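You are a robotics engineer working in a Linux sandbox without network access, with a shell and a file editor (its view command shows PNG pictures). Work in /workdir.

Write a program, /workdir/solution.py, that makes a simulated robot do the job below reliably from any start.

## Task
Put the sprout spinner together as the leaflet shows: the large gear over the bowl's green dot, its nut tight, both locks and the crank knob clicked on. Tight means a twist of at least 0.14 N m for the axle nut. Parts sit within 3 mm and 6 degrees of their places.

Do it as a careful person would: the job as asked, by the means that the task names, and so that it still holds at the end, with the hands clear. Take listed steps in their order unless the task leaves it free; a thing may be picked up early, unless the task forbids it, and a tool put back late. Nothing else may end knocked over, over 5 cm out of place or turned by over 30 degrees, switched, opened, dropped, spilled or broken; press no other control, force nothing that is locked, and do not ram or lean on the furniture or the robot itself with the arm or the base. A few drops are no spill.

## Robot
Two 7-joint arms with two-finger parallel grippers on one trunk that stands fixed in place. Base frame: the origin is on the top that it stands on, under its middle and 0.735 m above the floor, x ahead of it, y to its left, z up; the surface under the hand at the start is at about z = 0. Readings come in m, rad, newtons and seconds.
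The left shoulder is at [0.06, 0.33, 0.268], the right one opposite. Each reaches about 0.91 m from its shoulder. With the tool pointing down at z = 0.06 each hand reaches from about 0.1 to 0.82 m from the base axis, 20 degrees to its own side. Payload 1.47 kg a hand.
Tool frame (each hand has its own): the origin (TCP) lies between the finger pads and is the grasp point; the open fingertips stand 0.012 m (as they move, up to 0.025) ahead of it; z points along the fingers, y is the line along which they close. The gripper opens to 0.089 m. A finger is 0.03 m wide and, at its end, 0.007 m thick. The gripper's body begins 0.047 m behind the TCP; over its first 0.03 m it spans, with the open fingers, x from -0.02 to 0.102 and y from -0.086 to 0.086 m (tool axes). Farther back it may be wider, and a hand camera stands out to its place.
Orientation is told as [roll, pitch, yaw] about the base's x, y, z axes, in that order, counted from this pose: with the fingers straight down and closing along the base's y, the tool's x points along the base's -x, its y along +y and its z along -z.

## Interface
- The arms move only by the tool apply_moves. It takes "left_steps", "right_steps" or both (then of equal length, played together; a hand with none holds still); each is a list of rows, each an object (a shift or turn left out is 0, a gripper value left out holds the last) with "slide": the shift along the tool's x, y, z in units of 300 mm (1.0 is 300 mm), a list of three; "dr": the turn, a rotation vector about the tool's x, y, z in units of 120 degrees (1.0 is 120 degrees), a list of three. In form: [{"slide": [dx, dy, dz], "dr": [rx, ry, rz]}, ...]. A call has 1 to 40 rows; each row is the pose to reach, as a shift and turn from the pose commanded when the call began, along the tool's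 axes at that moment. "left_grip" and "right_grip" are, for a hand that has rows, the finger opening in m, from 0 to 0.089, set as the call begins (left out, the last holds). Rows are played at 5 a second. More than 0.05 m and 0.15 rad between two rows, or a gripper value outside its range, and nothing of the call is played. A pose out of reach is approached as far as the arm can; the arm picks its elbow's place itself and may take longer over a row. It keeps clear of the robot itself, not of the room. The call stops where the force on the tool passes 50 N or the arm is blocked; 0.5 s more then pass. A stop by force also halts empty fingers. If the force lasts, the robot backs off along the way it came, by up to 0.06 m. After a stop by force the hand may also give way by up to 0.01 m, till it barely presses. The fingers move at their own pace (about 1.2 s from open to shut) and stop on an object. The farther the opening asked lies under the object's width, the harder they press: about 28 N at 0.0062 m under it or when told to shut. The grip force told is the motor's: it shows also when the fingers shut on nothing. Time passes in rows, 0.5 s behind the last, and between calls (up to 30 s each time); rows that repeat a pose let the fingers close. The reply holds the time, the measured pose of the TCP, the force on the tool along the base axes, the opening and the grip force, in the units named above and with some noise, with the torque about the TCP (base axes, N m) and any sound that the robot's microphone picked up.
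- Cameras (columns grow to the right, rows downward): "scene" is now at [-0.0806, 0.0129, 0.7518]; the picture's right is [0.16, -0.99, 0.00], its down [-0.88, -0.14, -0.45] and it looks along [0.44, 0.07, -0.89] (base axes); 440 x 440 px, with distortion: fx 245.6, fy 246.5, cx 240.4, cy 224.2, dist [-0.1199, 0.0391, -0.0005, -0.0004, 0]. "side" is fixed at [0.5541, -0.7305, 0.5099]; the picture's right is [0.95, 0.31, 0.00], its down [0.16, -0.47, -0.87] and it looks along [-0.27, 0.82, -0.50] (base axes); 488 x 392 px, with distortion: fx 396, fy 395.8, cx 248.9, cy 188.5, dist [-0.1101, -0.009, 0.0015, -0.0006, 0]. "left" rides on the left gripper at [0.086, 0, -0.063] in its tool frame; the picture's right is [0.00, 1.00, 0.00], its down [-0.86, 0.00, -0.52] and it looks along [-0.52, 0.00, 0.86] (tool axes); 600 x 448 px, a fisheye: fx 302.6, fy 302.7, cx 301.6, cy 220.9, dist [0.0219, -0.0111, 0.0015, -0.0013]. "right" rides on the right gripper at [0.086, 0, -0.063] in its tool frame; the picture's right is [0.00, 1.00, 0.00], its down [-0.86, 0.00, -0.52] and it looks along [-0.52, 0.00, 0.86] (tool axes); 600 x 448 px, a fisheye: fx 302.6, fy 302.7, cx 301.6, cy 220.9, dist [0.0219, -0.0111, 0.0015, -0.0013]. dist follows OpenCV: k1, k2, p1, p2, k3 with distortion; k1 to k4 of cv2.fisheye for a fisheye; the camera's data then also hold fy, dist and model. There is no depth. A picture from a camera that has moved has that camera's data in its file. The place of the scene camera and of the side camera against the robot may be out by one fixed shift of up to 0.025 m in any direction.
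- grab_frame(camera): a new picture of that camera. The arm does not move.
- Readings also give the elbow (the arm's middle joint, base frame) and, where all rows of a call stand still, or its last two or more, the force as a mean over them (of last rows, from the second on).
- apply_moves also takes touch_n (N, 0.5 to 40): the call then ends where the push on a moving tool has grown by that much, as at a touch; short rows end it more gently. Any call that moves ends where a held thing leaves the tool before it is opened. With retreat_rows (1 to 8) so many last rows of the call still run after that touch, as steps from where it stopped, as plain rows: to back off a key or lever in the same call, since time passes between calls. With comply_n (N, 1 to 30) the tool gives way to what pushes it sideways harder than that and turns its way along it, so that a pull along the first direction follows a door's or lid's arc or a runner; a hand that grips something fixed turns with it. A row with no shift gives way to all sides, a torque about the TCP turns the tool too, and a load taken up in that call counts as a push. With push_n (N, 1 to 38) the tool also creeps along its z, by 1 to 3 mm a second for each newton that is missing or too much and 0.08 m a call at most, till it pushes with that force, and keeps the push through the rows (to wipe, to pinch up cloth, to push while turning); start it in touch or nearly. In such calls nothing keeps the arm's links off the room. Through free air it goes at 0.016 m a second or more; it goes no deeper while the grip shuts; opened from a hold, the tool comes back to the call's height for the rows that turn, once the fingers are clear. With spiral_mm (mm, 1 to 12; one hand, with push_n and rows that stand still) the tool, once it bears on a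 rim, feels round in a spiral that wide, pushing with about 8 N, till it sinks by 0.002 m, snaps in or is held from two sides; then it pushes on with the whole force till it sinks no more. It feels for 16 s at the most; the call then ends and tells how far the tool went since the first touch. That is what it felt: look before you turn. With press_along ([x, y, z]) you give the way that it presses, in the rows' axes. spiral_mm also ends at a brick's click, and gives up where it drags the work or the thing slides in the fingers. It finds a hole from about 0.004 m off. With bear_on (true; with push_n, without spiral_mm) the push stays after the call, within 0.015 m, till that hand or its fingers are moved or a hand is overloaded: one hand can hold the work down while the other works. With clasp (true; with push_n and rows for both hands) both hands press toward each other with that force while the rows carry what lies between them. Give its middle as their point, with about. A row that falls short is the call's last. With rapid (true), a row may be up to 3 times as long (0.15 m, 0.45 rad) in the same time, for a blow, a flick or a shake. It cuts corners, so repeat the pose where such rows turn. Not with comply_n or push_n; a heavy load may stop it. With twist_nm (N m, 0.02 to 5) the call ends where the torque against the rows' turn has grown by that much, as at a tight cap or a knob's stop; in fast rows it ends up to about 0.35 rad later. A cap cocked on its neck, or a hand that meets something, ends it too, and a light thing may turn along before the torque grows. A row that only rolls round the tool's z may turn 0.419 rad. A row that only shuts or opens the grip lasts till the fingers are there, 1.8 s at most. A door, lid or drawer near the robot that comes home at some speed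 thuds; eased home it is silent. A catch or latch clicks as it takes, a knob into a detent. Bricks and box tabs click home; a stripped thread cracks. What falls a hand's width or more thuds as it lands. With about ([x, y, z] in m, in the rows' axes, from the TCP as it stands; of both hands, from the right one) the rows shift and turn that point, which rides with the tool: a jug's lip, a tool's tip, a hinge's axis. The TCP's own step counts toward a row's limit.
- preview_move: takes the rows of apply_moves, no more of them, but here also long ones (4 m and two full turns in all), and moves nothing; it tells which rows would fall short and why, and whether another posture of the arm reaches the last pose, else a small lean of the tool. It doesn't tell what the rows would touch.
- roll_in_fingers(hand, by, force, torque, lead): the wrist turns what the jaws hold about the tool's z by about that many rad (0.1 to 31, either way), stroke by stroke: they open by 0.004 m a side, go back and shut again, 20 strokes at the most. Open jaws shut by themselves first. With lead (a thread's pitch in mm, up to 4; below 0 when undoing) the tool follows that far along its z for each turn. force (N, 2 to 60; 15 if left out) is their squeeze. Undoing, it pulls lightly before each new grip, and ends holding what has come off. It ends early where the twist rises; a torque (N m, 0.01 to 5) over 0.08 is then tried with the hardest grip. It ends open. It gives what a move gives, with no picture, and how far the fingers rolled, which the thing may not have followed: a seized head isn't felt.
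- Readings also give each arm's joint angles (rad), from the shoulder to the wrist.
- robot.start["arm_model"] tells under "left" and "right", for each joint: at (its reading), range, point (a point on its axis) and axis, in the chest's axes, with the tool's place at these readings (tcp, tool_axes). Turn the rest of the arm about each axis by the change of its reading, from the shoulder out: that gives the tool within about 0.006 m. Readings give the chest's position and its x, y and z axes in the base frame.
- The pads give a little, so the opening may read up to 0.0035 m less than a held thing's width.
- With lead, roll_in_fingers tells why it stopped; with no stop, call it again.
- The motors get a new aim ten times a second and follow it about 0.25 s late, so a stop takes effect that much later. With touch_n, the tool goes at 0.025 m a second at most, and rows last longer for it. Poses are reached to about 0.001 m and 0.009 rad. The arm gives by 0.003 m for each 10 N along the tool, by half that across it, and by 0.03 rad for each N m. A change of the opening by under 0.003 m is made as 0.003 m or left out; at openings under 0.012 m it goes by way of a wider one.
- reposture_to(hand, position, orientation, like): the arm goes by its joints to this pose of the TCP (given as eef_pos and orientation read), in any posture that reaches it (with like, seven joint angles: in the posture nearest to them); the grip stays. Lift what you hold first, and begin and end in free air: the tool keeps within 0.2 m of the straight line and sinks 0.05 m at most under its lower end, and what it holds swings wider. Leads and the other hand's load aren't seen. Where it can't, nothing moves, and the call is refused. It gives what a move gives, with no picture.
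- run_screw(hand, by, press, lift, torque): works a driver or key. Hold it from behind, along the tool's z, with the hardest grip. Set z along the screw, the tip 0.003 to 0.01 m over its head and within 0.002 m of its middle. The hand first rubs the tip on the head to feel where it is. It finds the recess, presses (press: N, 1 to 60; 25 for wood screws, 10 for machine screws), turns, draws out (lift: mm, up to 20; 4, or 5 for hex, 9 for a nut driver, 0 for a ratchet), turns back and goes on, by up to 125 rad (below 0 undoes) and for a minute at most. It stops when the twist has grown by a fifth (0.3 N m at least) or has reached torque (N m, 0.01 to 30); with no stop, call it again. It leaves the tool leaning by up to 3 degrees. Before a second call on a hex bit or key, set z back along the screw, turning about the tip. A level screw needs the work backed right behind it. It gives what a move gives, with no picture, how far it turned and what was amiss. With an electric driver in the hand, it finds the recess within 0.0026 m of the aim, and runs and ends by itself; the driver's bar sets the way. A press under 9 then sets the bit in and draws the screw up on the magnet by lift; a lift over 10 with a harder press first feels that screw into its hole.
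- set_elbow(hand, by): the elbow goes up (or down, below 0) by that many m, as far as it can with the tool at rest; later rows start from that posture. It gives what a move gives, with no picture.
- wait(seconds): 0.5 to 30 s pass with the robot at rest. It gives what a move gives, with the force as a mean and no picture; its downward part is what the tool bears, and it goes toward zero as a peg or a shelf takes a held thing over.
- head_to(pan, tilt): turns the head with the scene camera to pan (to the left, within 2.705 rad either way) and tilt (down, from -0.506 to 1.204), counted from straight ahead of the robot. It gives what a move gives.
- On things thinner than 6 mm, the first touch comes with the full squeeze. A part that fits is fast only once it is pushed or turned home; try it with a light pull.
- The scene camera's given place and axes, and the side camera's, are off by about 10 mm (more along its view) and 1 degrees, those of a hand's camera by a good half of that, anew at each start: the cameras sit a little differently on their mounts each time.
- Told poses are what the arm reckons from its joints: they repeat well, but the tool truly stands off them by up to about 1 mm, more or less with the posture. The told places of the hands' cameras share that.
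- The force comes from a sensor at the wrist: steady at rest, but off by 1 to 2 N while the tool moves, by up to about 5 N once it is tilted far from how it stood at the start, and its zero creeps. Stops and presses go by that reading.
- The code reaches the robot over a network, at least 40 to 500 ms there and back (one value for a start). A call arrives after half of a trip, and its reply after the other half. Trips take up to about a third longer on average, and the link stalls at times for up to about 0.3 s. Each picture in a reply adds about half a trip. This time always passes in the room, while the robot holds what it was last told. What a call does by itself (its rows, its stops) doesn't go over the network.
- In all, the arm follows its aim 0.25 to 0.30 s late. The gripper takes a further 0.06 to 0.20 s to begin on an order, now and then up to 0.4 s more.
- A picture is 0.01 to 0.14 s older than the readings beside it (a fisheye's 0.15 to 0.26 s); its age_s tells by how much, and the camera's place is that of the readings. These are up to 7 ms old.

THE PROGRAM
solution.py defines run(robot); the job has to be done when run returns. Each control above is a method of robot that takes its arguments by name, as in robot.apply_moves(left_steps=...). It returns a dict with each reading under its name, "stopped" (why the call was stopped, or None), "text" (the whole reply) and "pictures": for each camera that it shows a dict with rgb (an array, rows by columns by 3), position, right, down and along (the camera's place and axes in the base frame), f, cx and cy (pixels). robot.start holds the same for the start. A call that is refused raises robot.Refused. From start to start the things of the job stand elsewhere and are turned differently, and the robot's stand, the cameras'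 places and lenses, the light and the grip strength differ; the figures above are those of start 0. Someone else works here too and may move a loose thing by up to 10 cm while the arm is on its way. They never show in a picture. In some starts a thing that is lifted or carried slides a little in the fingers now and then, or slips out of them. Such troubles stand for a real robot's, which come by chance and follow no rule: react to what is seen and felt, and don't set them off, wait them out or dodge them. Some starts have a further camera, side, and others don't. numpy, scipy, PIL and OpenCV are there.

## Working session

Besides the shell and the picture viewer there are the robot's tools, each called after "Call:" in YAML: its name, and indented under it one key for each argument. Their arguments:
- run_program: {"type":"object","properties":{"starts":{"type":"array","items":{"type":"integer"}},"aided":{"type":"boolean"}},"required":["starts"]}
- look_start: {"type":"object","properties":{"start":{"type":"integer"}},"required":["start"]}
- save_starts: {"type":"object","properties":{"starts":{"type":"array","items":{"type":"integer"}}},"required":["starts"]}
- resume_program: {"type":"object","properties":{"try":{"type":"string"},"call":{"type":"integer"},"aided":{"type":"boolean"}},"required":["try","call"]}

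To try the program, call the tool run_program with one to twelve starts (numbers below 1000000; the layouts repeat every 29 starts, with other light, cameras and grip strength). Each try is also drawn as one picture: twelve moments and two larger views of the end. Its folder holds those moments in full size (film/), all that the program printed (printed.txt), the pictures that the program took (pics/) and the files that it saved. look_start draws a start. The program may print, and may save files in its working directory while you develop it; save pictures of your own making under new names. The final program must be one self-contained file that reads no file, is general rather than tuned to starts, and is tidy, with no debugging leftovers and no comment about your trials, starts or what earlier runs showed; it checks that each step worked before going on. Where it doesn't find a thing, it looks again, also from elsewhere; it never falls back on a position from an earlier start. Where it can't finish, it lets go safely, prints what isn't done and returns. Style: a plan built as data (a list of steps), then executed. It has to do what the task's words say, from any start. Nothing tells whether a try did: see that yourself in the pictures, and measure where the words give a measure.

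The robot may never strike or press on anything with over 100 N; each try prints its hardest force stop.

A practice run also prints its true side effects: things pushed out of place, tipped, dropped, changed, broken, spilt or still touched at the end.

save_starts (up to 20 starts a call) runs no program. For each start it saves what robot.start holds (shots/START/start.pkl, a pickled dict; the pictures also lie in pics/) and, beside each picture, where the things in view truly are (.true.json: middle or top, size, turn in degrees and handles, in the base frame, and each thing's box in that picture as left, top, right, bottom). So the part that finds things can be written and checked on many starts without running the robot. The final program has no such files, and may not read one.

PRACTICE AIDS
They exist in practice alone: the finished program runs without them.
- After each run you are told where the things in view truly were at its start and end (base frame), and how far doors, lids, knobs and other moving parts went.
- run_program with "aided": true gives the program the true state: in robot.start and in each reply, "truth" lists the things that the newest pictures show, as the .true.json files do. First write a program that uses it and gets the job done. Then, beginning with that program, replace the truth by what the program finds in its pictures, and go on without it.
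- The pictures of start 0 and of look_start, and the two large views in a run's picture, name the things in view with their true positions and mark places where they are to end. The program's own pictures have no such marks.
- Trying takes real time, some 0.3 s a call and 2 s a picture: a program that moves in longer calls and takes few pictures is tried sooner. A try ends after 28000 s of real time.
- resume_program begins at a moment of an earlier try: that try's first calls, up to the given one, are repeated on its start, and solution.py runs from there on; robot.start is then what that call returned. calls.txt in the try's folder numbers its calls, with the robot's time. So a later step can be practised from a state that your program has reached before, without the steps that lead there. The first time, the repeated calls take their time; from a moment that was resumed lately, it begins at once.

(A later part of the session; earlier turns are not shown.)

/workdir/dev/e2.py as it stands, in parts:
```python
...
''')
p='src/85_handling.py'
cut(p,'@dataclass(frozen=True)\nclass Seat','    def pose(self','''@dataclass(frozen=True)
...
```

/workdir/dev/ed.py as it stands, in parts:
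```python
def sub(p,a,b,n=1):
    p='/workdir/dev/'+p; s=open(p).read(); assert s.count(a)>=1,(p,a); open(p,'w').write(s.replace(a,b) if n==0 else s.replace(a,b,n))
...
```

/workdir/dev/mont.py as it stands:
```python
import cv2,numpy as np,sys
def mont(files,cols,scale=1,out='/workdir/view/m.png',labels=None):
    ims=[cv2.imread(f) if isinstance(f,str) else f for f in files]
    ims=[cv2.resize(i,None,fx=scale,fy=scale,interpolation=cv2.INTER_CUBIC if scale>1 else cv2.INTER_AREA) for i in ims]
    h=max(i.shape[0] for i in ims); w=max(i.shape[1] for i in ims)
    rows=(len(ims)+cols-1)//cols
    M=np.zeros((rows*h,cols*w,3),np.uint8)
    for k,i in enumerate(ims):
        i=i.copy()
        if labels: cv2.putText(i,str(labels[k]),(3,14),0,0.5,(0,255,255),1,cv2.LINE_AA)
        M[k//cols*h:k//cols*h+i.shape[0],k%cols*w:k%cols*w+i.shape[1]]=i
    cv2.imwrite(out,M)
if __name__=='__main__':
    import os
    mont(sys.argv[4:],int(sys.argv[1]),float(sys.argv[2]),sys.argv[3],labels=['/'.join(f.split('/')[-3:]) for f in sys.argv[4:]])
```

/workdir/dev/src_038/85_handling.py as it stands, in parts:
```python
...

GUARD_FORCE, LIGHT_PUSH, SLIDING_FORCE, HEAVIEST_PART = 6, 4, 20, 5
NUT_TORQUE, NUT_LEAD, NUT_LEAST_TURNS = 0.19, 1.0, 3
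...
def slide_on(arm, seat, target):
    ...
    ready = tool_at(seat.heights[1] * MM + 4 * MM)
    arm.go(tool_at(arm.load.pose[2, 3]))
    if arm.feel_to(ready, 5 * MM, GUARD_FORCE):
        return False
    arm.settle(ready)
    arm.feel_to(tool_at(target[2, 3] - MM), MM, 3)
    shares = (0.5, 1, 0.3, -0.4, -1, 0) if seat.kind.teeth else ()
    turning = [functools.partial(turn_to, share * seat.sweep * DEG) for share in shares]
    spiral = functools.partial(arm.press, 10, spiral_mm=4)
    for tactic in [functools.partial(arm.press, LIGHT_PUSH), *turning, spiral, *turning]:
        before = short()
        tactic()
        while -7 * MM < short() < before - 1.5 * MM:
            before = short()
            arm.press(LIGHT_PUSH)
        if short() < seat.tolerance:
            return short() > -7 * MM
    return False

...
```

```bash
cd /workdir; python dev/U.py 038 13 12 2>&1 | cut -c1-500 | tail -12; sed -n 1,140p dev/src/30_parts.py
```

```text
Traceback (most recent call last):
  File "/workdir/dev/U.py", line 27, in <module>
    print(f"{['','','','bask','disc','lid','lock1','lock2','sgear','lgear','nut','knob','end'][st]} {d.split('start')[-1]} {int(m[4])-int(m[2])}s",' '.join(o))
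             ~~~~~~~~~~~~~~~~~~~~~~~~~~~~~~~~~~~~~~~~~~~~~~~~~~~~~~~~~~~~~~~~~~~~~~~~~~~~~~~~~^^^^
IndexError: list index out of range
# ---------------------------------------------------------------- the parts

@dataclass(frozen=True)
class Ring:
    """A level circular edge, in millimetres, notched to some `depth` if it has `teeth`."""
    z: float
    r: float
    at: tuple = (0, 0)
    teeth: int = 0
    depth: float = 0

    @property
    def centre(self):
        return np.array([*self.at, self.z]) * MM

    def outline(self):
        """Points on the edge, and the stretch of edge that each stands for."""
        if self.teeth:
            angles = (np.arange(self.teeth)[:, None] + [-0.35, -0.25, -0.1, 0.1, 0.25, 0.35]).ravel() / self.teeth
            radii = self.r - self.depth * np.tile([1, 0.55, 0, 0, 0.55, 1], self.teeth)
        else:
            angles = np.linspace(0, 1, 4 * math.ceil(2 + 1.5 * math.sqrt(self.r)), endpoint=False)
            radii = np.full(len(angles), self.r)
        corners = self.centre + radii[:, None] * heading(2 * math.pi * angles) * MM
        stretches = np.roll(corners, -1, 0) - corners
        return corners + stretches / 2 * bool(self.teeth), stretches


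@dataclass(frozen=True)
class Band:
    """The stretch of a part that the fingers close on, and by how much wider they come to it, in millimetres.

    On one that stands off the part's axis they close along the line to that axis.
    """
    z: tuple
    width: float
    at: tuple = (0, 0)
    play: float = 12

    @property
    def shut(self):
        return self.width * MM

    @property
    def ajar(self):
        return min(self.shut + self.play * MM, WIDEST)


@dataclass(frozen=True, eq=False)
class Kind:
    """The shape of a part, upright as in the finished spinner, with the origin in the middle of its foot.

    It is held by the first of its `bands` if that can be done. `marks` are spots of another colour (x, y, z, radius)
    that tell which way the part is turned. `lying` are the tilts, in degrees, at which it can rest aslant. Set down at
    the first tilt of `toppling`, it settles at the second.
    """
    name: str
    colour: str
    solids: tuple
    bands: tuple = ()
    rings: tuple = ()
    metal: tuple = ()
    marks: tuple = ()
    lying: tuple = ()
    toppling: tuple = (180, 180)
    eared: bool = False

    def skin(self):
        """Points on the part's edges, as balls without a size."""
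        points = np.concatenate([s.rims[0].reshape(-1, 3) for s in self.solids + self.metal])
        return np.c_[points, np.zeros(len(points))]

    def height(self):
        return max(s.z[1] for s in self.solids) * MM

    def middle(self):
        return Z * self.height / 2

    def radius(self):
        return max(max(s.r) for s in self.solids) * MM

    def extent(self):
        return length(self.skin[:, :3] - self.middle).max()

    @property
    def small(self):
        return self.radius < 0.02

    @property
    def wide(self):
        return self.radius > 0.05

    @property
    def teeth(self):
        return max([ring.teeth for ring in self.rings], default=0)

    def distance(self, points):
        return np.min([s.distance(points) for s in self.solids + self.metal], 0)

    def shows(self, points, eye):
        """Which points on the part the part itself does not hide from the eye."""
        sight = points + np.array([2.5, 5, 9, 14, 22])[:, None, None] * MM * unit(eye - points)
        return np.all([solid.distance(sight) > -0.4 * MM for solid in self.solids], (0, 1))


EARS = ((92, 0), (-92, 0))
AXLE = (0, -48)
CRANK = (25, 0)
CRANK_PIN = Band((8, 21), 6.9, CRANK, play=4.2)
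GREEN_DOT = np.array([0, -72, 44]) * MM
BOWL_MOUTH = rod(85, 85.5, 73)

BOWL = Kind('bowl', 'white',
            (rod(0, 85.5, 64, 79, wall=5.3), *[rod(79.5, 85.5, 0.5, at=(x, 0), core=(12, 11)) for x in (-90, 90)]),
            rings=(Ring(85.5, 79), Ring(85.5, 73.7)),
            metal=tuple(rod(85.5, 103, 3.75, at=ear) for ear in EARS), eared=True)
BASKET = Kind('basket', 'green', (rod(0, 60, 56, 67, wall=4), rod(0, 4, 56), rod(0, 20, 8.8), rod(20, 26, 4.3)),
              bands=(Band((5, 20), 17.6),), rings=(Ring(60, 67), Ring(60, 63.3), Ring(20, 9)))
DISC = Kind('drive disc', 'white', (rod(6, 10, 67), rod(0, 6, 60), rod(10, 20, 7.5)),
            bands=(Band((22, 46), 9.4),), rings=(Ring(9.8, 67), Ring(45.8, 4.7)), metal=(rod(20, 46, 4.6),))
LID = Kind('lid', 'blue',
           (rod(0, 2.4, 79), rod(2.4, 4, 79, 77.6), rod(4, 29, 1, at=(0, 33), core=(24, 5)),
            *[rod(0, 4, 11, at=ear) for ear in EARS], rod(0, 4, 0.5, core=(88, 8.5))),
           bands=(Band((6, 29), 12, at=(0, 33)),), rings=(Ring(4, 5.5), *[Ring(4, 4.7, ear) for ear in EARS]),
           metal=(rod(4, 17.5, 5, at=AXLE), rod(17.5, 29, 3.4, at=AXLE)), marks=((*AXLE, 19, 4.5),), eared=True)
LOCK = Kind('lock', 'red', (rod(0, 18, 9), rod(18, 20, 9, 7.3)),
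            bands=(Band((0, 18), 18),), lying=(90,), toppling=(115, 90),
            rings=(Ring(18, 9), Ring(20, 7.3), Ring(0, 9), Ring(0, 4.5)))
SMALL_GEAR = Kind('small gear', 'yellow', (rod(0, 8, 14.5), rod(8, 19, 9.4)),
                  bands=(Band((8, 19), 18.8), Band((0, 8), 29)), lying=(112,), toppling=(45, 0),
                  rings=(Ring(19, 9.4), Ring(19, 4.5), Ring(0, 5), *[Ring(z, 15, teeth=10, depth=5.4) for z in (0, 8)]))
LARGE_GEAR = Kind('large gear', 'orange', (rod(0, 8, 37), rod(8, 14, 11)),
                  bands=(CRANK_PIN, Band((0, 8), 74.4)), lying=(-168.5, 90), toppling=(72, 0),
                  rings=(Ring(14, 11), Ring(14, 5), Ring(0, 5.5),
```

```bash
cd /workdir/dev; cat > e1.py <<'E'
from ed import *
f='src/85_handling.py'
sub(f,"GUARD_FORCE, LIGHT_PUSH, SLIDING_FORCE, HEAVIEST_PART = 6, 4, 20, 5","GUARD_FORCE, LIGHT_PUSH, FIRM_PUSH, SLIDING_FORCE, HEAVIEST_PART = 6, 4, 9, 20, 5")
sub(f,"""    spiral = functools.partial(arm.press, 10, spiral_mm=4)
    for tactic in [functools.partial(arm.press, LIGHT_PUSH), *turning, spiral, *turning]:
""","""    light, firm = (functools.partial(arm.press, force) for force in (LIGHT_PUSH, FIRM_PUSH))
    spiral = functools.partial(arm.press, 10, spiral_mm=4)
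    for tactic in [light, *turning, firm, spiral, *turning]:
""")
E
python e1.py; cd ..; python dev/build.py; grep -n "FIRM_PUSH" solution.py; grep -n "_R\b\|pickle\|log(" solution.py | head; awk 'length>120' solution.py | wc -l; cp solution.py dev/solution_039.py; cp -r dev/src dev/src_039
```

```text
2547 lines
2015:GUARD_FORCE, LIGHT_PUSH, FIRM_PUSH, SLIDING_FORCE, HEAVIEST_PART = 6, 4, 9, 20, 5
2292:    light, firm = (functools.partial(arm.press, force) for force in (LIGHT_PUSH, FIRM_PUSH))
576:        self.chroma = np.log((self.smooth[..., ::2] + 4) / (self.smooth[..., 1:2] + 4))
632:                light = np.log(self.smooth.max(-1) + 4)
832:    contrast = np.percentile(length(np.log((inner.mean(0) + 20) / (outer + 20))), 35)
1032:            light = np.log(sample(view.smooth, view.project(np.array(rings)))[..., 0] + 8)
0
```

Call:
run_program:
  starts: [198,199,200,201,202,203,204,205,206,207]
  aided: false

```text
start 198: the program ran to its end; ended at 954 s after 449 calls; force stops 0; side effects: none; picture: runs/039_start198/film.png
truly, at the start (base frame, m): spinner bowl middle [0.272, -0.03, 0.052], turned -101.0 degrees; spinner basket middle [0.184, 0.195, 0.04], turned 99.0 degrees; drive disc middle [0.207, 0.446, 0.031], turned -173.0 degrees; spinner lid middle [0.377, -0.307, 0.024], turned -98.0 degrees; small gear middle [0.414, 0.366, 0.02], turned 1.0 degrees; large gear middle [0.207, -0.251, 0.021], turned -12.0 degrees; lid lock middle [0.483, 0.226, 0.009], turned 101.0 degrees; lid lock middle [0.301, -0.449, 0.02], turned -143.0 degrees; axle nut middle [0.259, -0.439, 0.023], turned -121.0 degrees; black crank knob middle [0.261, -0.337, 0.02], turned 143.0 degrees; sprout spinner leaflet middle [0.61, 0.014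, 0.133], turned -91.0 degrees; spinner parts board middle [0.321, 0.297, 0.005], turned -90.0 degrees; spinner parts board middle [0.315, -0.319, 0.005], turned -98.0 degrees
truly, at the end (base frame, m): spinner bowl middle [0.272, -0.03, 0.052], turned -101.0 degrees; spinner basket middle [0.272, -0.03, 0.04], turned 131.0 degrees; drive disc middle [0.273, -0.03, 0.087], turned 112.0 degrees; spinner lid middle [0.272, -0.029, 0.1], turned -101.0 degrees; small gear middle [0.273, -0.03, 0.1], turned 179.0 degrees; large gear middle [0.225, -0.02, 0.101], turned 40.0 degrees; lid lock middle [0.29, 0.06, 0.101], turned -74.0 degrees; lid lock middle [0.255, -0.12, 0.101], turned -91.0 degrees; axle nut middle [0.225, -0.02, 0.118], turned -76.0 degrees; black crank knob middle [0.245, -0.003, 0.12], turned 83.0 degrees
calibrate the hand cameras: the bowl is not in sight
click the second lock on: the ends of the lock cannot be told apart
The spinner is put together.

start 199: the program ran to its end; ended at 1115 s after 466 calls; force stops 0; side effects: none; picture: runs/039_start199/film.png
truly, at the start (base frame, m): spinner bowl middle [0.316, 0.29, 0.052], turned -89.0 degrees; spinner basket middle [0.187, 0.526, 0.04], turned 76.0 degrees; drive disc middle [0.309, 0.75, 0.03], turned 79.0 degrees; spinner lid middle [0.374, 0.033, 0.024], turned -93.0 degrees; small gear middle [0.355, 0.508, 0.02], turned 154.0 degrees; large gear middle [0.154, 0.135, 0.018], turned 54.0 degrees; lid lock middle [0.432, 0.49, 0.02], turned 140.0 degrees; lid lock middle [0.309, -0.136, 0.01], turned 67.0 degrees; axle nut middle [0.239, -0.078, 0.023], turned 19.0 degrees; black crank knob middle [0.336, -0.099, 0.019], turned 36.0 degrees; spinner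 parts board middle [0.313, 0.016, 0.005], turned -93.0 degrees; spinner parts board middle [0.31, 0.585, 0.005], turned -85.0 degrees; sprout spinner leaflet middle [0.601, 0.295, 0.133], turned -89.0 degrees
truly, at the end (base frame, m): spinner bowl middle [0.313, 0.29, 0.052], turned -93.0 degrees; spinner basket middle [0.314, 0.29, 0.04], turned 3.0 degrees; drive disc middle [0.313, 0.29, 0.087], turned 70.0 degrees; spinner lid middle [0.313, 0.29, 0.1], turned -93.0 degrees; small gear middle [0.313, 0.29, 0.1], turned -107.0 degrees; large gear middle [0.265, 0.293, 0.101], turned 30.0 degrees; lid lock middle [0.309, 0.198, 0.101], turned 56.0 degrees; lid lock middle [0.318, 0.382, 0.101], turned 64.0 degrees; axle nut middle [0.265, 0.292, 0.118], turned 12.0 degrees; black crank knob middle [0.288, 0.306, 0.12], turned -144.0 degrees; sprout spinner leaflet middle [0.601, 0.295, 0.133], turned -89.0 degrees; spinner parts board middle [0.313, 0.016, 0.005], turned -93.0 degrees; napkin middle [0.281, -0.294, 0.022], its own corners [[0.389, -0.296, 0.006], [0.291, -0.258, 0.001], [0.171, -0.268, 0.001], [0.261, -0.352, 0.001]], 16% lying open; spinner parts board middle [0.31, 0.585, 0.005], turned -85.0 degrees
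click the knob onto the crank pin: the knob slipped out of the fingers
click the knob onto the crank pin: the knob is lost: it is not where it was seen
The spinner is put together.

start 200: the program ran to its end; ended at 996 s after 441 calls; force stops 0; side effects: none; picture: runs/039_start200/film.png
truly, at the start (base frame, m): spinner bowl middle [0.29, 0.107, 0.052], turned -90.0 degrees; spinner basket middle [0.229, 0.299, 0.04], turned -90.0 degrees; drive disc middle [0.375, 0.518, 0.032], turned -26.0 degrees; spinner lid middle [0.409, -0.248, 0.024], turned 178.0 degrees; small gear middle [0.209, 0.555, 0.01], turned -180.0 degrees; large gear middle [0.405, -0.096, 0.021], turned 78.0 degrees; lid lock middle [0.42, 0.304, 0.02], turned -151.0 degrees; lid lock middle [0.24, -0.057, 0.01], turned -76.0 degrees; axle nut middle [0.263, -0.399, 0.013], turned 12.0 degrees; black crank knob middle [0.309, -0.13, 0.02], turned 25.0 degrees; spinner parts board middle [0.328, 0.377, 0.005], turned -91.0 degrees; sprout spinner leaflet middle [0.607, 0.103, 0.133], turned -89.0 degrees; spinner parts board middle [0.328, -0.223, 0.005], turned -91.0 degrees
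truly, at the end (base frame, m): spinner bowl middle [0.29, 0.107, 0.052], turned -91.0 degrees; spinner basket middle [0.29, 0.106, 0.04], turned -134.0 degrees; drive disc middle [0.29, 0.106, 0.087], turned -112.0 degrees; spinner lid middle [0.29, 0.107, 0.1], turned -91.0 degrees; small gear middle [0.29, 0.107, 0.1], turned 6.0 degrees; large gear middle [0.242, 0.108, 0.101], turned 81.0 degrees; lid lock middle [0.291, 0.199, 0.101], turned -170.0 degrees; lid lock middle [0.289, 0.015, 0.101], turned -74.0 degrees; axle nut middle [0.242, 0.107, 0.118], turned 166.0 degrees; black crank knob middle [0.246, 0.133, 0.12], turned 38.0 degrees; spinner parts board middle [0.328, 0.377, 0.005], turned -91.0 degrees; spinner parts board middle [0.328, -0.223, 0.005], turned -91.0 degrees; sprout spinner leaflet middle [0.607, 0.103, 0.133], turned -89.0 degrees
click the second lock on: the lock slipped out of the fingers
The spinner is put together.

start 201: the program ran to its end; ended at 1004 s after 423 calls; force stops 0; side effects: none; picture: runs/039_start201/film.png
truly, at the start (base frame, m): spinner bowl middle [0.341, -0.083, 0.052], turned -86.0 degrees; spinner basket middle [0.16, 0.145, 0.038], turned 30.0 degrees; drive disc middle [0.463, 0.276, 0.033], turned -160.0 degrees; spinner lid middle [0.378, -0.404, 0.024], turned -76.0 degrees; small gear middle [0.384, 0.063, 0.015], turned -108.0 degrees; large gear middle [0.187, -0.366, 0.02], turned 145.0 degrees; lid lock middle [0.353, 0.252, 0.02], turned -65.0 degrees; lid lock middle [0.393, -0.246, 0.01], turned 158.0 degrees; axle nut middle [0.207, -0.468, 0.023], turned -109.0 degrees; black crank knob middle [0.171, -0.271, 0.01], turned -139.0 degrees; spinner parts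 board middle [0.322, 0.205, 0.005], turned -84.0 degrees; sprout spinner leaflet middle [0.617, -0.136, 0.133], turned -92.0 degrees; spinner parts board middle [0.34, -0.42, 0.005], turned -90.0 degrees
truly, at the end (base frame, m): spinner bowl middle [0.341, -0.083, 0.052], turned -86.0 degrees; spinner basket middle [0.341, -0.083, 0.04], turned 62.0 degrees; drive disc middle [0.341, -0.083, 0.087], turned 172.0 degrees; spinner lid middle [0.341, -0.083, 0.1], turned -86.0 degrees; small gear middle [0.341, -0.083, 0.1], turned 52.0 degrees; large gear middle [0.294, -0.087, 0.101], turned 173.0 degrees; lid lock middle [0.334, 0.009, 0.101], turned -61.0 degrees; lid lock middle [0.347, -0.175, 0.101], turned 171.0 degrees; axle nut middle [0.293, -0.087, 0.118], turned -56.0 degrees; black crank knob middle [0.268, -0.083, 0.12], turned -179.0 degrees; spinner parts board middle [0.322, 0.205, 0.005], turned -84.0 degrees
click the knob onto the crank pin: the fingers met something on their way to the knob
The spinner is put together.

start 202: the program ran to its end; ended at 822 s after 426 calls; force stops 0; side effects: none; picture: runs/039_start202/film.png
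truly, at the start (base frame, m): spinner bowl middle [0.311, 0.091, 0.052], turned -90.0 degrees; spinner basket middle [0.166, 0.47, 0.037], turned -4.0 degrees; drive disc middle [0.395, 0.526, 0.032], turned 31.0 degrees; spinner lid middle [0.392, -0.208, 0.024], turned -88.0 degrees; small gear middle [0.277, 0.232, 0.015], turned 117.0 degrees; large gear middle [0.217, -0.135, 0.021], turned 49.0 degrees; lid lock middle [0.504, 0.41, 0.01], turned 163.0 degrees; lid lock middle [0.22, -0.287, 0.02], turned 56.0 degrees; axle nut middle [0.205, -0.327, 0.023], turned -168.0 degrees; black crank knob middle [0.377, -0.051, 0.01], turned 32.0 degrees; spinner parts board middle [0.342, 0.382, 0.005], turned -88.0 degrees; sprout spinner leaflet middle [0.621, 0.085, 0.133], turned -92.0 degrees; spinner parts board middle [0.333, -0.23, 0.005], turned -88.0 degrees
truly, at the end (base frame, m): spinner bowl middle [0.311, 0.092, 0.052], turned -90.0 degrees; spinner basket middle [0.311, 0.092, 0.04], turned -82.0 degrees; drive disc middle [0.311, 0.092, 0.087], turned -59.0 degrees; spinner lid middle [0.311, 0.091, 0.1], turned -90.0 degrees; small gear middle [0.311, 0.092, 0.1], turned 64.0 degrees; large gear middle [0.262, 0.091, 0.101], turned 99.0 degrees; lid lock middle [0.311, 0.184, 0.101], turned 63.0 degrees; lid lock middle [0.311, 0.0, 0.101], turned 102.0 degrees; axle nut middle [0.205, -0.327, 0.023], turned -168.0 degrees; black crank knob middle [0.377, -0.051, 0.01], turned 32.0 degrees; spinner parts board middle [0.333, -0.23, 0.005], turned -88.0 degrees; napkin middle [0.281, -0.494, 0.022], its own corners [[0.389, -0.496, 0.006], [0.291, -0.458, 0.001], [0.171, -0.468, 0.001], [0.261, -0.552, 0.001]], 16% lying open; sprout spinner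 leaflet middle [0.621, 0.085, 0.133], turned -92.0 degrees; spinner parts board middle [0.342, 0.382, 0.005], turned -88.0 degrees
screw the nut tight: the nut is no longer where it was
screw the nut tight: the nut is no longer where it was
screw the nut tight: the nut is no longer where it was
screw the nut tight: the nut is no longer where it was
screw the nut tight: the nut is no longer where it was
screw the nut tight: the nut is no longer where it was
screw the nut tight: the nut is no longer where it was
screw the nut tight: the nut is no longer where it was
screw the nut tight: the nut is no longer where it was
screw the nut tight: the nut is no longer where it was
Not done: screw the nut tight; click the knob onto the crank pin; take the hands clear

start 203: the program ran to its end; ended at 885 s after 389 calls; force stops 0; side effects: none; picture: runs/039_start203/film.png
truly, at the start (base frame, m): spinner bowl middle [0.293, 0.073, 0.052], turned -105.0 degrees; spinner basket middle [0.29, 0.355, 0.04], turned 76.0 degrees; drive disc middle [0.438, 0.525, 0.033], turned -84.0 degrees; spinner lid middle [0.385, -0.193, 0.024], turned -92.0 degrees; small gear middle [0.304, 0.23, 0.01], turned 129.0 degrees; large gear middle [0.198, -0.144, 0.021], turned -102.0 degrees; lid lock middle [0.165, 0.459, 0.01], turned -115.0 degrees; lid lock middle [0.212, -0.284, 0.02], turned 116.0 degrees; axle nut middle [0.326, -0.377, 0.013], turned -43.0 degrees; black crank knob middle [0.208, -0.236, 0.02], turned -7.0 degrees; spinner parts board middle [0.34, 0.4, 0.005], turned -90.0 degrees; sprout spinner leaflet middle [0.615, 0.069, 0.133], turned -91.0 degrees; spinner parts board middle [0.325, -0.211, 0.005], turned -92.0 degrees
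truly, at the end (base frame, m): spinner bowl middle [0.293, 0.074, 0.052], turned -105.0 degrees; spinner basket middle [0.293, 0.074, 0.04], turned 61.0 degrees; drive disc middle [0.293, 0.074, 0.087], turned 164.0 degrees; spinner lid middle [0.293, 0.074, 0.1], turned -105.0 degrees; small gear middle [0.293, 0.074, 0.1], turned -71.0 degrees; large gear middle [0.247, 0.086, 0.101], turned -92.0 degrees; lid lock middle [0.316, 0.163, 0.101], turned -150.0 degrees; lid lock middle [0.27, -0.015, 0.101], turned 132.0 degrees; axle nut middle [0.246, 0.086, 0.118], turned 44.0 degrees; black crank knob middle [0.246, 0.06, 0.12], turned -20.0 degrees
The spinner is put together.

start 204: the program ran to its end; ended at 960 s after 391 calls; force stops 0; side effects: none; picture: runs/039_start204/film.png
truly, at the start (base frame, m): spinner bowl middle [0.292, -0.126, 0.052], turned -89.0 degrees; spinner basket middle [0.222, 0.097, 0.04], turned -12.0 degrees; drive disc middle [0.463, 0.287, 0.033], turned -40.0 degrees; spinner lid middle [0.489, -0.428, 0.024], turned -171.0 degrees; small gear middle [0.336, 0.05, 0.01], turned -148.0 degrees; large gear middle [0.236, -0.296, 0.021], turned 68.0 degrees; lid lock middle [0.346, 0.299, 0.02], turned -11.0 degrees; lid lock middle [0.296, -0.586, 0.01], turned 60.0 degrees; axle nut middle [0.22, -0.383, 0.023], turned 100.0 degrees; black crank knob middle [0.283, -0.414, 0.02], turned 147.0 degrees; spinner parts board middle [0.344, 0.2, 0.005], turned -90.0 degrees; sprout spinner leaflet middle [0.619, -0.103, 0.133], turned -93.0 degrees; spinner parts board middle [0.337, -0.409, 0.005], turned -93.0 degrees
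truly, at the end (base frame, m): spinner bowl middle [0.292, -0.126, 0.052], turned -89.0 degrees; spinner basket middle [0.291, -0.126, 0.04], turned -37.0 degrees; drive disc middle [0.292, -0.126, 0.087], turned 175.0 degrees; spinner lid middle [0.292, -0.125, 0.1], turned -89.0 degrees; small gear middle [0.292, -0.126, 0.1], turned 121.0 degrees; large gear middle [0.244, -0.126, 0.101], turned 77.0 degrees; lid lock middle [0.291, -0.034, 0.101], turned -11.0 degrees; lid lock middle [0.293, -0.218, 0.101], turned -160.0 degrees; axle nut middle [0.244, -0.126, 0.118], turned 138.0 degrees; black crank knob middle [0.249, -0.101, 0.12], turned 83.0 degrees; spinner parts board middle [0.344, 0.2, 0.005], turned -90.0 degrees
The spinner is put together.

start 205: the program ran to its end; ended at 1040 s after 464 calls; force stops 0; side effects: none; picture: runs/039_start205/film.png
truly, at the start (base frame, m): spinner bowl middle [0.312, 0.093, 0.052], turned -83.0 degrees; spinner basket middle [0.237, 0.348, 0.04], turned -101.0 degrees; drive disc middle [0.427, 0.496, 0.033], turned -34.0 degrees; spinner lid middle [0.376, -0.166, 0.024], turned -73.0 degrees; small gear middle [0.464, 0.192, 0.01], turned 134.0 degrees; large gear middle [0.163, -0.153, 0.016], turned -76.0 degrees; lid lock middle [0.167, 0.2, 0.01], turned -51.0 degrees; lid lock middle [0.172, -0.255, 0.01], turned -120.0 degrees; axle nut middle [0.385, -0.404, 0.013], turned 62.0 degrees; black crank knob middle [0.46, -0.011, 0.01], turned -151.0 degrees; spinner parts board middle [0.34, -0.22, 0.005], turned -90.0 degrees; sprout spinner leaflet middle [0.618, 0.117, 0.133], turned -87.0 degrees; spinner parts board middle [0.312, 0.395, 0.005], turned -101.0 degrees
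truly, at the end (base frame, m): spinner bowl middle [0.311, 0.094, 0.052], turned -83.0 degrees; spinner basket middle [0.311, 0.094, 0.04], turned -127.0 degrees; drive disc middle [0.311, 0.094, 0.087], turned -145.0 degrees; spinner lid middle [0.311, 0.093, 0.1], turned -83.0 degrees; small gear middle [0.311, 0.094, 0.1], turned -145.0 degrees; large gear middle [0.264, 0.087, 0.101], turned -99.0 degrees; lid lock middle [0.322, 0.002, 0.101], turned -19.0 degrees; lid lock middle [0.301, 0.185, 0.101], turned -150.0 degrees; axle nut middle [0.264, 0.088, 0.118], turned 72.0 degrees; black crank knob middle [0.259, 0.062, 0.12], turned -74.0 degrees
drive disc onto the basket: the drive disc slipped out of the fingers
The spinner is put together.

start 206: the program ran to its end; ended at 1041 s after 465 calls; force stops 0; side effects: none; picture: runs/039_start206/film.png
truly, at the start (base frame, m): spinner bowl middle [0.348, -0.209, 0.052], turned -74.0 degrees; spinner basket middle [0.197, 0.078, 0.04], turned 69.0 degrees; drive disc middle [0.378, 0.291, 0.032], turned -101.0 degrees; spinner lid middle [0.427, -0.571, 0.024], turned -8.0 degrees; small gear middle [0.149, 0.209, 0.017], turned 42.0 degrees; large gear middle [0.205, -0.404, 0.019], turned 151.0 degrees; lid lock middle [0.485, 0.13, 0.01], turned -48.0 degrees; lid lock middle [0.275, -0.712, 0.01], turned 65.0 degrees; axle nut middle [0.19, -0.296, 0.013], turned -47.0 degrees; black crank knob middle [0.19, -0.556, 0.019], turned -41.0 degrees; sprout spinner leaflet middle [0.61, -0.232, 0.133], turned -87.0 degrees; spinner parts board middle [0.32, 0.137, 0.005], turned -81.0 degrees
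truly, at the end (base frame, m): spinner bowl middle [0.294, -0.214, 0.052], turned -74.0 degrees; spinner basket middle [0.294, -0.214, 0.04], turned 165.0 degrees; drive disc middle [0.295, -0.214, 0.087], turned -71.0 degrees; spinner lid middle [0.294, -0.213, 0.1], turned -74.0 degrees; small gear middle [0.294, -0.214, 0.1], turned -70.0 degrees; large gear middle [0.247, -0.227, 0.101], turned -165.0 degrees; lid lock middle [0.269, -0.125, 0.101], turned -105.0 degrees; lid lock middle [0.32, -0.302, 0.101], turned 55.0 degrees; axle nut middle [0.248, -0.227, 0.118], turned 88.0 degrees; black crank knob middle [0.222, -0.234, 0.12], turned 153.0 degrees; sprout spinner leaflet middle [0.61, -0.232, 0.133], turned -87.0 degrees; spinner parts board middle [0.32, 0.137, 0.005], turned -81.0 degrees
calibrate the hand cameras: the bowl is lost: the left camera does not show it where it was
small gear onto the shaft: the small gear is no longer where it was
The spinner is put together.

start 207: the program ran to its end; ended at 831 s after 360 calls; force stops 0; side effects: none; picture: runs/039_start207/film.png
truly, at the start (base frame, m): spinner bowl middle [0.294, -0.213, 0.052], turned -86.0 degrees; spinner basket middle [0.22, 0.033, 0.04], turned 180.0 degrees; drive disc middle [0.215, 0.229, 0.03], turned -75.0 degrees; spinner lid middle [0.421, -0.586, 0.024], turned -62.0 degrees; small gear middle [0.444, -0.011, 0.02], turned -109.0 degrees; large gear middle [0.143, -0.463, 0.016], turned -109.0 degrees; lid lock middle [0.368, 0.032, 0.02], turned 28.0 degrees; lid lock middle [0.21, -0.589, 0.02], turned -103.0 degrees; axle nut middle [0.461, -0.328, 0.013], turned -105.0 degrees; black crank knob middle [0.344, -0.412, 0.019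], turned -135.0 degrees; spinner parts board middle [0.323, 0.074, 0.005], turned -88.0 degrees; sprout spinner leaflet middle [0.622, -0.194, 0.133], turned -92.0 degrees; spinner parts board middle [0.324, -0.5, 0.005], turned -92.0 degrees
truly, at the end (base frame, m): spinner bowl middle [0.294, -0.213, 0.052], turned -87.0 degrees; spinner basket middle [0.294, -0.213, 0.04], turned 49.0 degrees; drive disc middle [0.294, -0.213, 0.087], turned -48.0 degrees; spinner lid middle [0.294, -0.214, 0.1], turned -87.0 degrees; small gear middle [0.294, -0.213, 0.1], turned -167.0 degrees; large gear middle [0.246, -0.216, 0.101], turned -20.0 degrees; lid lock middle [0.289, -0.121, 0.101], turned 17.0 degrees; lid lock middle [0.299, -0.305, 0.101], turned -49.0 degrees; axle nut middle [0.246, -0.216, 0.118], turned -27.0 degrees; black crank knob middle [0.271, -0.225, 0.12], turned -40.0 degrees; sprout spinner leaflet middle [0.622, -0.194, 0.133], turned -92.0 degrees; spinner parts board middle [0.323, 0.074, 0.005], turned -88.0 degrees
The spinner is put together.
```

```bash
cd /workdir; cat dev/P.py | head -30; cat dev/t120.py; ls runs/039_start202/pics | tail -70 | tr '\n' ' '; sed -n 290,345p runs/039_start202/calls.txt | cut -c1-200
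```

```text
"""Views from the pics folder of a plain run."""
from D import *
import json
ST=start(0); W0=Workspace(FakeRobot(ST))
class Plain:
    def __init__(s,name,bowl=None,calib=()):
        s.dir='/workdir/runs/'+name.replace('_','_start')+'/pics/'; s.cams={h:Camera() for h in ('left','right')}; s.cache={}
        s.files={int(f.split('/')[-1][:3]):f for f in sorted(glob.glob(s.dir+'*.png')) if not f.split('/')[-1].startswith('000')}
        ks=sorted(s.files); s.survey=[s.view(k) for k in ks[:5]]
        for v in s.survey: v.learn_cast(WORK_STRIP)
        f=f'/tmp/pcal_{name}.pkl'
        if bowl is not None and not os.path.exists(f):
            for h,c in s.cams.items():
                vs=[s.view(k) for k in (calib or ks[5:15]) if s.view(k).cam==h]
                r=fit(BOWL,bowl,vs,slack(3,0,0,2),(16,12,8,6,5,3,2,2,1.5),camera=c); print(h,len(vs),r.quality,untwist(c.mount)*1000)
            pickle.dump({h:c.mount for h,c in s.cams.items()},open(f,'wb'))
        if os.path.exists(f):
            for h,m in pickle.load(open(f,'rb')).items(): s.cams[h].mount=m
    def view(s,k,gap=WIDEST):
        if k not in s.cache:
            f=s.files[k]; p=json.load(open(f[:-3]+'json')); p['rgb']=np.ascontiguousarray(cv2.imread(f)[:,:,::-1]); h=f.split('_')[-1][:-4]
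            tool=told_frame(p)@inverse(W0.arms[h=='right'].lens)
            v=View(p,s.cams[h],np.concatenate([W0.columns,POLE_BALLS,moved_balls(tool,hand_balls(gap))])); v.cam,v.k,v.tool=h,k,tool; s.cache[k]=v
        return s.cache[k]
import sys,glob,cv2,numpy as np
from mont import mont
d='/workdir/runs/'+sys.argv[1].replace('_','_start')+'/pics/'
fs=[f for f in sorted(glob.glob(d+'*.png')) if int(sys.argv[2])<=int(f.split('/')[-1][:3])<=int(sys.argv[3])]
ims=[]
for f in fs:
    im=cv2.resize(cv2.imread(f)[:390,60:540],(320,260),interpolation=cv2.INTER_AREA); cv2.putText(im,f.split('/')[-1][:5],(3,15),0,.5,(0,255,255),1); ims.append(im)
while len(ims)%5: ims.append(ims[0]*0)
cv2.imwrite('/workdir/view/m.png',np.vstack([np.hstack(ims[i:i+5]) for i in range(0,len(ims),5)]))
373_left.json 373_left.png 375_left.json 375_left.png 377_left.json 377_left.png 381_left.json 381_left.png 384_left.json 384_left.png 388_right.json 388_right.png 392_right.json 392_right.png 395_left.json 395_left.png 399_right.json 399_right.png 402_right.json 402_right.png 405_left.json 405_left.png 410_right.json 410_right.png 413_right.json 413_right.png 415_left.json 415_left.png 417_left.json 417_left.png 419_left.json 419_left.png 421_right.json 421_right.png 423_right.json 423_right.png 426_left.json 426_left.png 431_right.json 431_right.png 434_right.json 434_right.png 437_right.json 437_right.png 441_right.json 441_right.png 444_right.json 444_right.png 447_left.json 447_left.png 452_right.json 452_right.png 455_right.json 455_right.png 457_left.json 457_left.png 459_left.json 459_left.png 461_left.json 461_left.png 463_left.json 463_left.png 466_right.json 466_right.png 469_left.json 469_left.png 474_right.json 474_right.png 477_right.json 477_right.png 290 541.5 s reposture_to
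291 541.7 s grab_frame
292 544.1 s reposture_to
293 546.8 s reposture_to
294 546.9 s grab_frame
295 551.5 s reposture_to
296 553.0 s reposture_to
297 556.4 s reposture_to
298 556.5 s grab_frame
299 563.3 s apply_moves
300 564.6 s reposture_to
301 564.8 s grab_frame
302 567.1 s reposture_to
303 569.9 s reposture_to
304 571.9 s reposture_to
305 572.0 s grab_frame
306 576.3 s reposture_to
307 578.4 s reposture_to
308 580.0 s apply_moves
309 580.2 s grab_frame
310 588.4 s apply_moves
311 589.6 s reposture_to
312 589.8 s grab_frame
313 592.0 s reposture_to
314 594.3 s reposture_to
315 594.5 s grab_frame
316 598.4 s reposture_to
317 600.5 s reposture_to
318 602.1 s apply_moves
319 602.3 s grab_frame
320 610.4 s apply_moves
321 611.9 s reposture_to
322 612.0 s grab_frame
323 614.1 s reposture_to
324 617.0 s reposture_to
325 617.1 s grab_frame
326 619.6 s reposture_to
327 619.7 s grab_frame
328 621.5 s reposture_to
329 621.6 s grab_frame
330 624.0 s reposture_to
331 624.2 s grab_frame
332 626.1 s reposture_to
333 627.5 s reposture_to
334 629.2 s reposture_to
335 629.3 s grab_frame
336 633.4 s reposture_to
337 634.8 s reposture_to
338 635.0 s grab_frame
339 640.4 s reposture_to
340 643.2 s reposture_to
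341 644.9 s apply_moves
342 645.0 s grab_frame
343 653.1 s apply_moves
344 654.5 s reposture_to
345 654.6 s grab_frame
```

```bash
cd /workdir; cat dev/src/80_looking.py; sed -n 140,200p dev/src/30_parts.py
```

```text
# ---------------------------------------------------------------- looking

TABLE_LOW, TABLE_HIGH = np.array([-0.06, -1.05]), np.array([0.66, 1.05])
SURE, LIKELY, PLAUSIBLE = 0.42, 0.33, 0.27
STRAIGHT_DOWN = 0.54
SEARCH_RADIUS = 0.13
END_TESTS = {LOCK: hole_evidence, LARGE_GEAR: pin_evidence}


def from_above(directions):
    return 2 * ramp(directions[:, 2], 0.99, 0.8) + 3 * ramp(directions[:, 2], 0.8, 0.5)


def from_aside(views, point, elevation=52 * DEG):
    """A cost for directions of view that prefers a slant and a new side."""
    def cost(directions):
        nearest = np.max([directions @ unit(view.eye - point) for view in views], 0)
        stale = ramp(nearest, math.cos(40 * DEG), math.cos(15 * DEG))
        return 3 * abs(np.arcsin(directions[:, 2]) - elevation) + 6 * stale
    return cost


def from_near(direction):
    return lambda directions: 8 * (1 - directions @ unit(direction))


def facing_wall(outward):
    return lambda directions: 20 * ramp(directions @ outward, 0.55, 0.05)


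def look_at(space, point, distance, preference, thing=None):
    """A picture of a point from whichever free hand gets one most easily, with a `preference` for where from."""
    options = []
    for arm, farther in itertools.product([arm for arm in space.arms if not arm.load], (0, 0.05, 0.11, 0.17)):
        tools = arm.facing(point, distance + farther, circle(18)[:, None], STRAIGHT_DOWN + 0.27 * np.arange(-3, 3))
        directions = unit(place_of(tools @ arm.lens) - point)
        sight = point + directions[:, None] * np.linspace(0.03, distance, 12)[:, None]
        sight = np.concatenate([sight, np.zeros(sight.shape[:-1] + (1,))], -1)
        free = np.minimum(space.clearance(sight, [thing]), apart(sight, space.columns))
        whim = min(space.failures, 3) * space.dice.random(len(tools))
        options.append((arm, tools, preference(directions) + 15 * farther + 3 * ramp(free, 0.012, 0) + whim))
    arm = space.reach_best(options)
    space.open_hand(arm)
    return space.snap(arm)


def view_of(space, thing, view):
    """The view less all that may hide the thing: parts mounted after it, and others that are nearer to the camera."""
    below = (space.mounted if space.on_spinner(thing) else []) + [thing]
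    below = below[:below.index(thing) + 1]
    hiders = [other for other in space.parts if other not in below and (
        other in space.mounted and thing in space.mounted
        or length(other.middle - view.eye) < length(thing.middle - view.eye))]
    bowl = next((other for other in below if other.kind is BOWL), None)
    return view.without(hiders, bowl if bowl is not thing and thing.middle[2] < BOWL.height + 0.01 else None)


def look_twice(space, thing):
    """A picture of a thing from above and one from aside."""
    distance = 0.15 + 0.6 * thing.kind.radius
    views = [look_at(space, thing.middle, distance, from_above, thing)]
    return views + [look_at(space, thing.middle, distance, from_aside(views, thing.middle), thing)]


def photograph_table(space):
    """Overlapping pictures of the whole table from the hands, along a line ahead of the robot, each time another."""
    ahead, span, views = next(space.search_lines), GROUND[space.room.table][:, 1], []
    for aside in (0.42, 0.2, 0, -0.2, -0.42):
        point = np.array([ahead, (span.min() + span.max()) / 2 + aside, 0])
        azimuths = (np.arange(-40, 41, 20) + np.array([[0], [180]])).reshape(-1, 1) * DEG
        options = [(arm, arm.facing(point, 0.44, azimuths, np.array([0.4, STRAIGHT_DOWN])), 0) for arm in space.arms]
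        with contextlib.suppress(Blocked):
            views.append(space.snap(space.reach_best(options)))
            views[-1].learn_cast(WORK_STRIP)
    if len(views) < 3:
        raise Trouble('the hands get too few pictures of the table')
    return views


def nearest_views(views, point):
    around = point + 0.03 * heading(circle(8))
    return sorted(views, key=lambda view: length(view.eye - point) + 1 - view.sees(around).mean())


def promise(space, kind, place):
    """From 0 to 1: less for a place inside something else, behind the arms, or where a close look found nothing."""
    looks = sum(length((place - empty)[:2]) < 0.03 for empty in space.empty_places)
    free = ramp(space.room.distance(place[None])[0], -0.012, 0.025) if kind.small else 1
    return space.room.admits(kind, place) * free * ramp(place[0], 0, 0.06) * 0.25 ** looks


def take_stock(space, kind):
    """Lists one more loose part of a kind, at a rough pose, if one shows in the pictures of the whole table."""
    views = [view.without(space.parts) for view in space.overview]
    candidates = sorted([(likeness * promise(space, kind, place), place) for likeness, place in
                         sightings(kind, views, TABLE_LOW, TABLE_HIGH)[:12]], key=lambda candidate: -candidate[0])
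    best, best_merit = None, 0.015
    for likeness, place in candidates[:4 if kind.small else 8]:
        if likeness * 0.8 > best_merit:
            found = recognise(kind, place, nearest_views(views, place)[:1], space.boards)
            merit = likeness * found.quality ** 0.7 * (kind.small or kind.colour != 'white' or found.quality > 0.24)
            if merit > best_merit:
                best, best_merit = found, merit
    if best:
        space.parts.append(Thing(kind, best.pose))


def chart_table(space):
    """Finds the boards and the missing parts in the pictures of the whole table, and charts what else stands there."""
    missing = list(PARTS)
    for thing in space.parts:
        missing.remove(thing.kind)
    space.boards = space.boards or find_boards(space.overview, TABLE_LOW, TABLE_HIGH)
    for kind in [kind for kind in missing if not kind.small]:
        take_stock(space, kind)
    space.room = Room(space.overview, space.parts + space.boards, space.room)
    for kind in [kind for kind in missing if kind.small]:
        take_stock(space, kind)


def search_table(space):
    """Strikes off the loose parts that have no tries left, and looks over the table if any part is missing."""
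    for thing in space.loose:
        if thing.tries <= 0:
            space.parts.remove(thing)
            space.empty_places += [thing.middle] * (not thing.certain)
    if space.room and not space.room.rough and len(space.parts) < len(PARTS):
        space.overview = photograph_table(space)
        chart_table(space)


def first_look(space):
    """Charts the room from the pictures at the start, and then the table from the hands."""
    cameras = {arm.name: arm.camera for arm in space.arms}
    views = [View(picture, cameras.get(name) or Camera(), space.start_balls)
             for name, picture in space.link.robot.start['pictures'].items()]
    for view in views:
        view.learn_cast(WORK_STRIP)
    space.room = Room(views, [])
    for arm in space.arms:
        arm.set_fingers(WIDEST)
    space.overview = photograph_table(space)
    chart_table(space)


def calibrate(space, arm, bowl):
    """Learns how a hand's camera sits on its mount, from pictures of the bowl taken while the hand turns above it."""
    out = (bowl.middle - arm.base) * [1, 1, 0]
    place = arm.base + unit(out) * np.clip(length(out), 0.3, 0.6) + 0.215 * Z
    azimuths = angle_about(Z, X, -out) + np.array([-2.3, -0.77, 0.77, 2.3]) * np.sign(arm.q[6] or 1)
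    stops = [pose(turn(Z, azimuth + np.array([0, -0.2, 0.2])) @ FINGERS_DOWN, place) for azimuth in azimuths]
    views = []
    for tools in stops + [arm.facing(place_of(bowl.pose) + BOWL.height * Z, 0.17, circle(12), STRAIGHT_DOWN)]:
        with contextlib.suppress(Blocked):
            views.append(space.snap(space.reach_best([(arm, tools, 0)])))
    far = [view for view in space.overview if view.camera is arm.camera]
    for group, reaches in ((views, (16, 12, 8, 6, 5)), (views + far, (3, 2, 2, 1.5))):
        bowl.pose = fit(BOWL, bowl.pose, group, slack(8, 0, 0, 5), reaches, camera=arm.camera).pose
        for view in views + far:
            view.mask_robot()
    if len(views) < 3 or min(fit(BOWL, bowl.pose, [view], slack(0.5), (2, 2)).quality for view in views) < PLAUSIBLE:
        arm.camera.mount = pose()
        raise Lost(bowl, f'the {arm.name} camera does not show it where it was')
    return place_of(fit(BOWL, bowl.pose, views, slack(8, 0, 0, 5), FINE).pose)


def calibrate_cameras(space):
    """Calibrates both hands, shifts their told places till they agree on the bowl, and charts the table anew."""
    bowl = next_part(space, BOWL)
    places = np.array([calibrate(space, arm, bowl) for arm in space.arms])
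    if length(places[0] - places[1]) > 6 * MM:
        raise Lost(bowl, 'the hands do not agree on where it is')
    for arm, place in zip(space.arms, places):
        arm.camera.offset = places.mean(0) - place
    space.parts, space.boards = [bowl], []
    chart_table(space)


def next_part(space, kind, near=np.zeros(3)):
    """The loose part of a kind nearest to a place. One that is not on the table may have fallen into the spinner."""
    if not any(thing.kind is kind for thing in space.loose):
        if not space.mounted:
            raise Trouble(f'the {kind.name} is not in sight')
        space.parts.append(Thing(kind, shift(0.05 * Z) @ space.mounted[0].pose, fallen=True))
    return min([thing for thing in space.loose if thing.kind is kind], key=lambda thing: length(thing.middle - near))


def fits_nearby(space, thing, views):
    """Fits of a loose part: where it was last seen, anywhere near on the table, and then in or on the spinner."""
    kind, middle = thing.kind, thing.middle
    if thing.bottom > 3 * BOARD_TOP or space.on_spinner(thing):
        yield refine(kind, thing.pose, [view_of(space, thing, view) for view in views], slack(3, 4, 8, 10))
    others = [other for other in space.parts if other is not thing]
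    table = [view.without([other for other in others if other.kind is kind
                           or length(other.middle - view.eye) < length(middle - view.eye)]) for view in views]
    level = min(middle[2], BOARD_TOP + kind.extent) + 3 * MM if kind.height < 0.05 else None
    places = [place for _, place in sightings(kind, table, middle - SEARCH_RADIUS, middle + SEARCH_RADIUS, level)[:3]]
    places.sort(key=lambda place: length(place - middle))
    if not places or length((places[0] - middle)[:2]) > 5 * MM:
        places.insert(0, middle)
    for place in places:
        yield recognise(kind, place, table, space.boards)
    if len(views) > 1 and space.mounted and length((middle - space.mounted[0].middle)[:2]) < 0.1 + SEARCH_RADIUS:
        hiders = [other for other in others if other.kind is kind or other not in space.mounted]
        yield recognise_aloft(kind, space.mounted[0].middle, [view.without(hiders) for view in views])


def best_nearby(space, thing, views):
    """The first sure fit of a loose part or, failing one, the best."""
    best = Fit(thing.pose)
    for found in fits_nearby(space, thing, views):
        if found.quality > best.quality and space.room.admits(thing.kind, carry(found.pose, thing.kind.middle)):
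            best = found
        if best.quality > SURE:
            break
    return best


def check_neighbours(space, thing, views):
    """Brings the poses of the loose parts round a thing up to date."""
    for other in space.loose:
        if other is not thing and length(other.middle - thing.middle) < 0.2:
            showing = [view for view in views if view_of(space, other, view).sees(other.middle)[0]]
            if showing and max(coverage(other.kind, other.pose, view) for view in showing) < 0.3:
                found = best_nearby(space, other, showing)
                if found.quality > SURE:
                    other.pose = found.pose


def locate(space, thing):
    """Sets a loose part's pose from close pictures, looking from farther off while it does not show."""
    kind, distance = thing.kind, 0.15 + 0.6 * thing.kind.radius
    needed = PLAUSIBLE if kind.colour == 'black' or space.failures > 3 else LIKELY
    for wider in (0.14 * thing.fallen, 0.1, 0):
        views = []
        for _ in range(2):
            preference = from_aside(views, thing.middle) if views else from_above
            views.append(look_at(space, thing.middle, distance + wider, preference, thing))
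            found = best_nearby(space, thing, views)
            if found.quality > PLAUSIBLE:
                thing.pose, wider = found.pose, 0
        thing.fallen = False
        if found.quality > needed and all(
                fit(kind, thing.pose, [view_of(space, thing, view)], slack(0.5, 0.5), (2, 2)).quality > 0.18
                for view in views):
            thing.certain = found.quality > SURE
            check_neighbours(space, thing, views)
            return tell_ends_apart(space, thing, views) if kind in END_TESTS else None
    raise Lost(thing, 'it is not where it was seen')


def tell_ends_apart(space, thing, views):
    """Turns a part's pose end for end if its ends show the other way round, looking along it while in doubt."""
    kind = thing.kind
    for _ in range(3):
        showing = [view_of(space, thing, view) for view in views]
        evidence = END_TESTS[kind](kind, thing.pose, showing)
        if evidence < -0.4:
            over = turned_over(kind, thing.pose)
            thing.pose = turned_to_marks(kind, over, showing) if kind.marks else over
        if abs(evidence) > 0.4:
            return
        axis, fresh = axis_of(thing.pose), from_aside(views, thing.middle, 40 * DEG)
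        views.append(look_at(space, thing.middle, 0.15, lambda d: fresh(d) + 8 * (1 - abs(d @ axis)), thing))
    raise Trouble(f'the ends of the {kind.name} cannot be told apart')


def dot_place(T):
    """Where a pose of the bowl has the green dot, and the way that its wall faces there."""
    return carry(T, GREEN_DOT), unit(-T[:3, 1] - 0.18 * Z)


def dot_evidence(space, bowl, T, view):
    """Up to 1 where a view shows the green dot where this pose of the bowl has it, down to -1 where it shows none."""
    spot, outward = dot_place(T)
    view = view.without([thing for thing in space.parts if thing is not bowl and dot(thing.middle - spot, outward) > 0])
    patch = carry(T, GREEN_DOT + np.array(list(itertools.product(range(-6, 7, 2), [0], range(-6, 7, 2)))) * MM)
    green = ramp((sample(view.colour('green'), view.project(patch)) > 0.5).mean(), 0.02, 0.2)
    facing = unit(view.eye - spot) @ outward
    return view.sees(patch).all() * (green * ramp(facing, 0, 0.1) - (1 - green) * ramp(facing, 0.1, 0.4))


def find_green_dot(space):
    """Finds the bowl, with its pose turned so that the green dot is where GREEN_DOT says."""
    bowl = next_part(space, BOWL)
    locate(space, bowl)
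    near, far = sorted([bowl.pose, bowl.pose @ spin(Z, math.pi)], key=lambda T: carry(T, GREEN_DOT)[0])
    evidence = 0
    for T, sign in ((near, 1), (far, -1)):
        spot, outward = dot_place(T)
        view = look_at(space, spot, 0.18, facing_wall(outward), bowl)
        if fit(BOWL, T, [view], slack(1, 0, 0, 1), FINE).quality < 0.2:
            raise Trouble('the bowl is not where it was seen')
        evidence += sign * dot_evidence(space, bowl, T, view)
        if evidence > 0.6:
            break
    if abs(evidence) < 0.6:
        raise Trouble('the green dot does not show on either side of the bowl')
    bowl.pose, space.mounted = near if evidence > 0 else far, [bowl]
                  rings=(Ring(14, 11), Ring(14, 5), Ring(0, 5.5),
                         *[Ring(z, 37.3, teeth=28, depth=5.2) for z in (0, 8)]),
                  metal=(rod(8, 21, 3.4, at=CRANK),), marks=((*CRANK, 10, 2.8), (*CRANK, 21, 3)))
NUT = Kind('nut', 'white', (rod(12, 24.3, 12.3), rod(24.3, 26, 12.3, 11), rod(0, 12, 6.75)),
           bands=(Band((12, 24.3), 24.8),), lying=(90, 65), toppling=(115, 90),
           rings=(Ring(24.3, 12.3), Ring(12, 12.3), Ring(0, 6.75), Ring(0, 3.6)))
KNOB = Kind('knob', 'black', (rod(0, 10, 6.75), rod(10, 28, 6.75, 9.3), rod(28, 39, 9.3, 9.5), rod(39, 44, 9.5, 6.5)),
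            bands=(Band((25, 40), 19), Band((0, 10), 13.5)), lying=(90,), toppling=(115, 90))
PARTS = (BOWL, BASKET, LID, LARGE_GEAR, DISC, SMALL_GEAR, LOCK, LOCK, NUT, KNOB)
CLICKING = (LOCK, KNOB)


@dataclass(eq=False)
class Thing:
    """A part or a fixture at its pose.

    The pose of a part that has `fallen` is only a guess, and a close look has made sure of one that is `certain`. One
    with no `tries` left is searched for anew.
    """
    kind: Kind
    pose: np.ndarray
    fallen: bool = False
    certain: bool = False
    tries: int = 3

    @property
    def middle(self):
        return carry(self.pose, self.kind.middle)

    @property
    def box(self):
        points = carry(self.pose, self.kind.skin[:, :3])
        return points.min(0), points.max(0)

    @property
    def bottom(self):
        return self.box[0][2]
```

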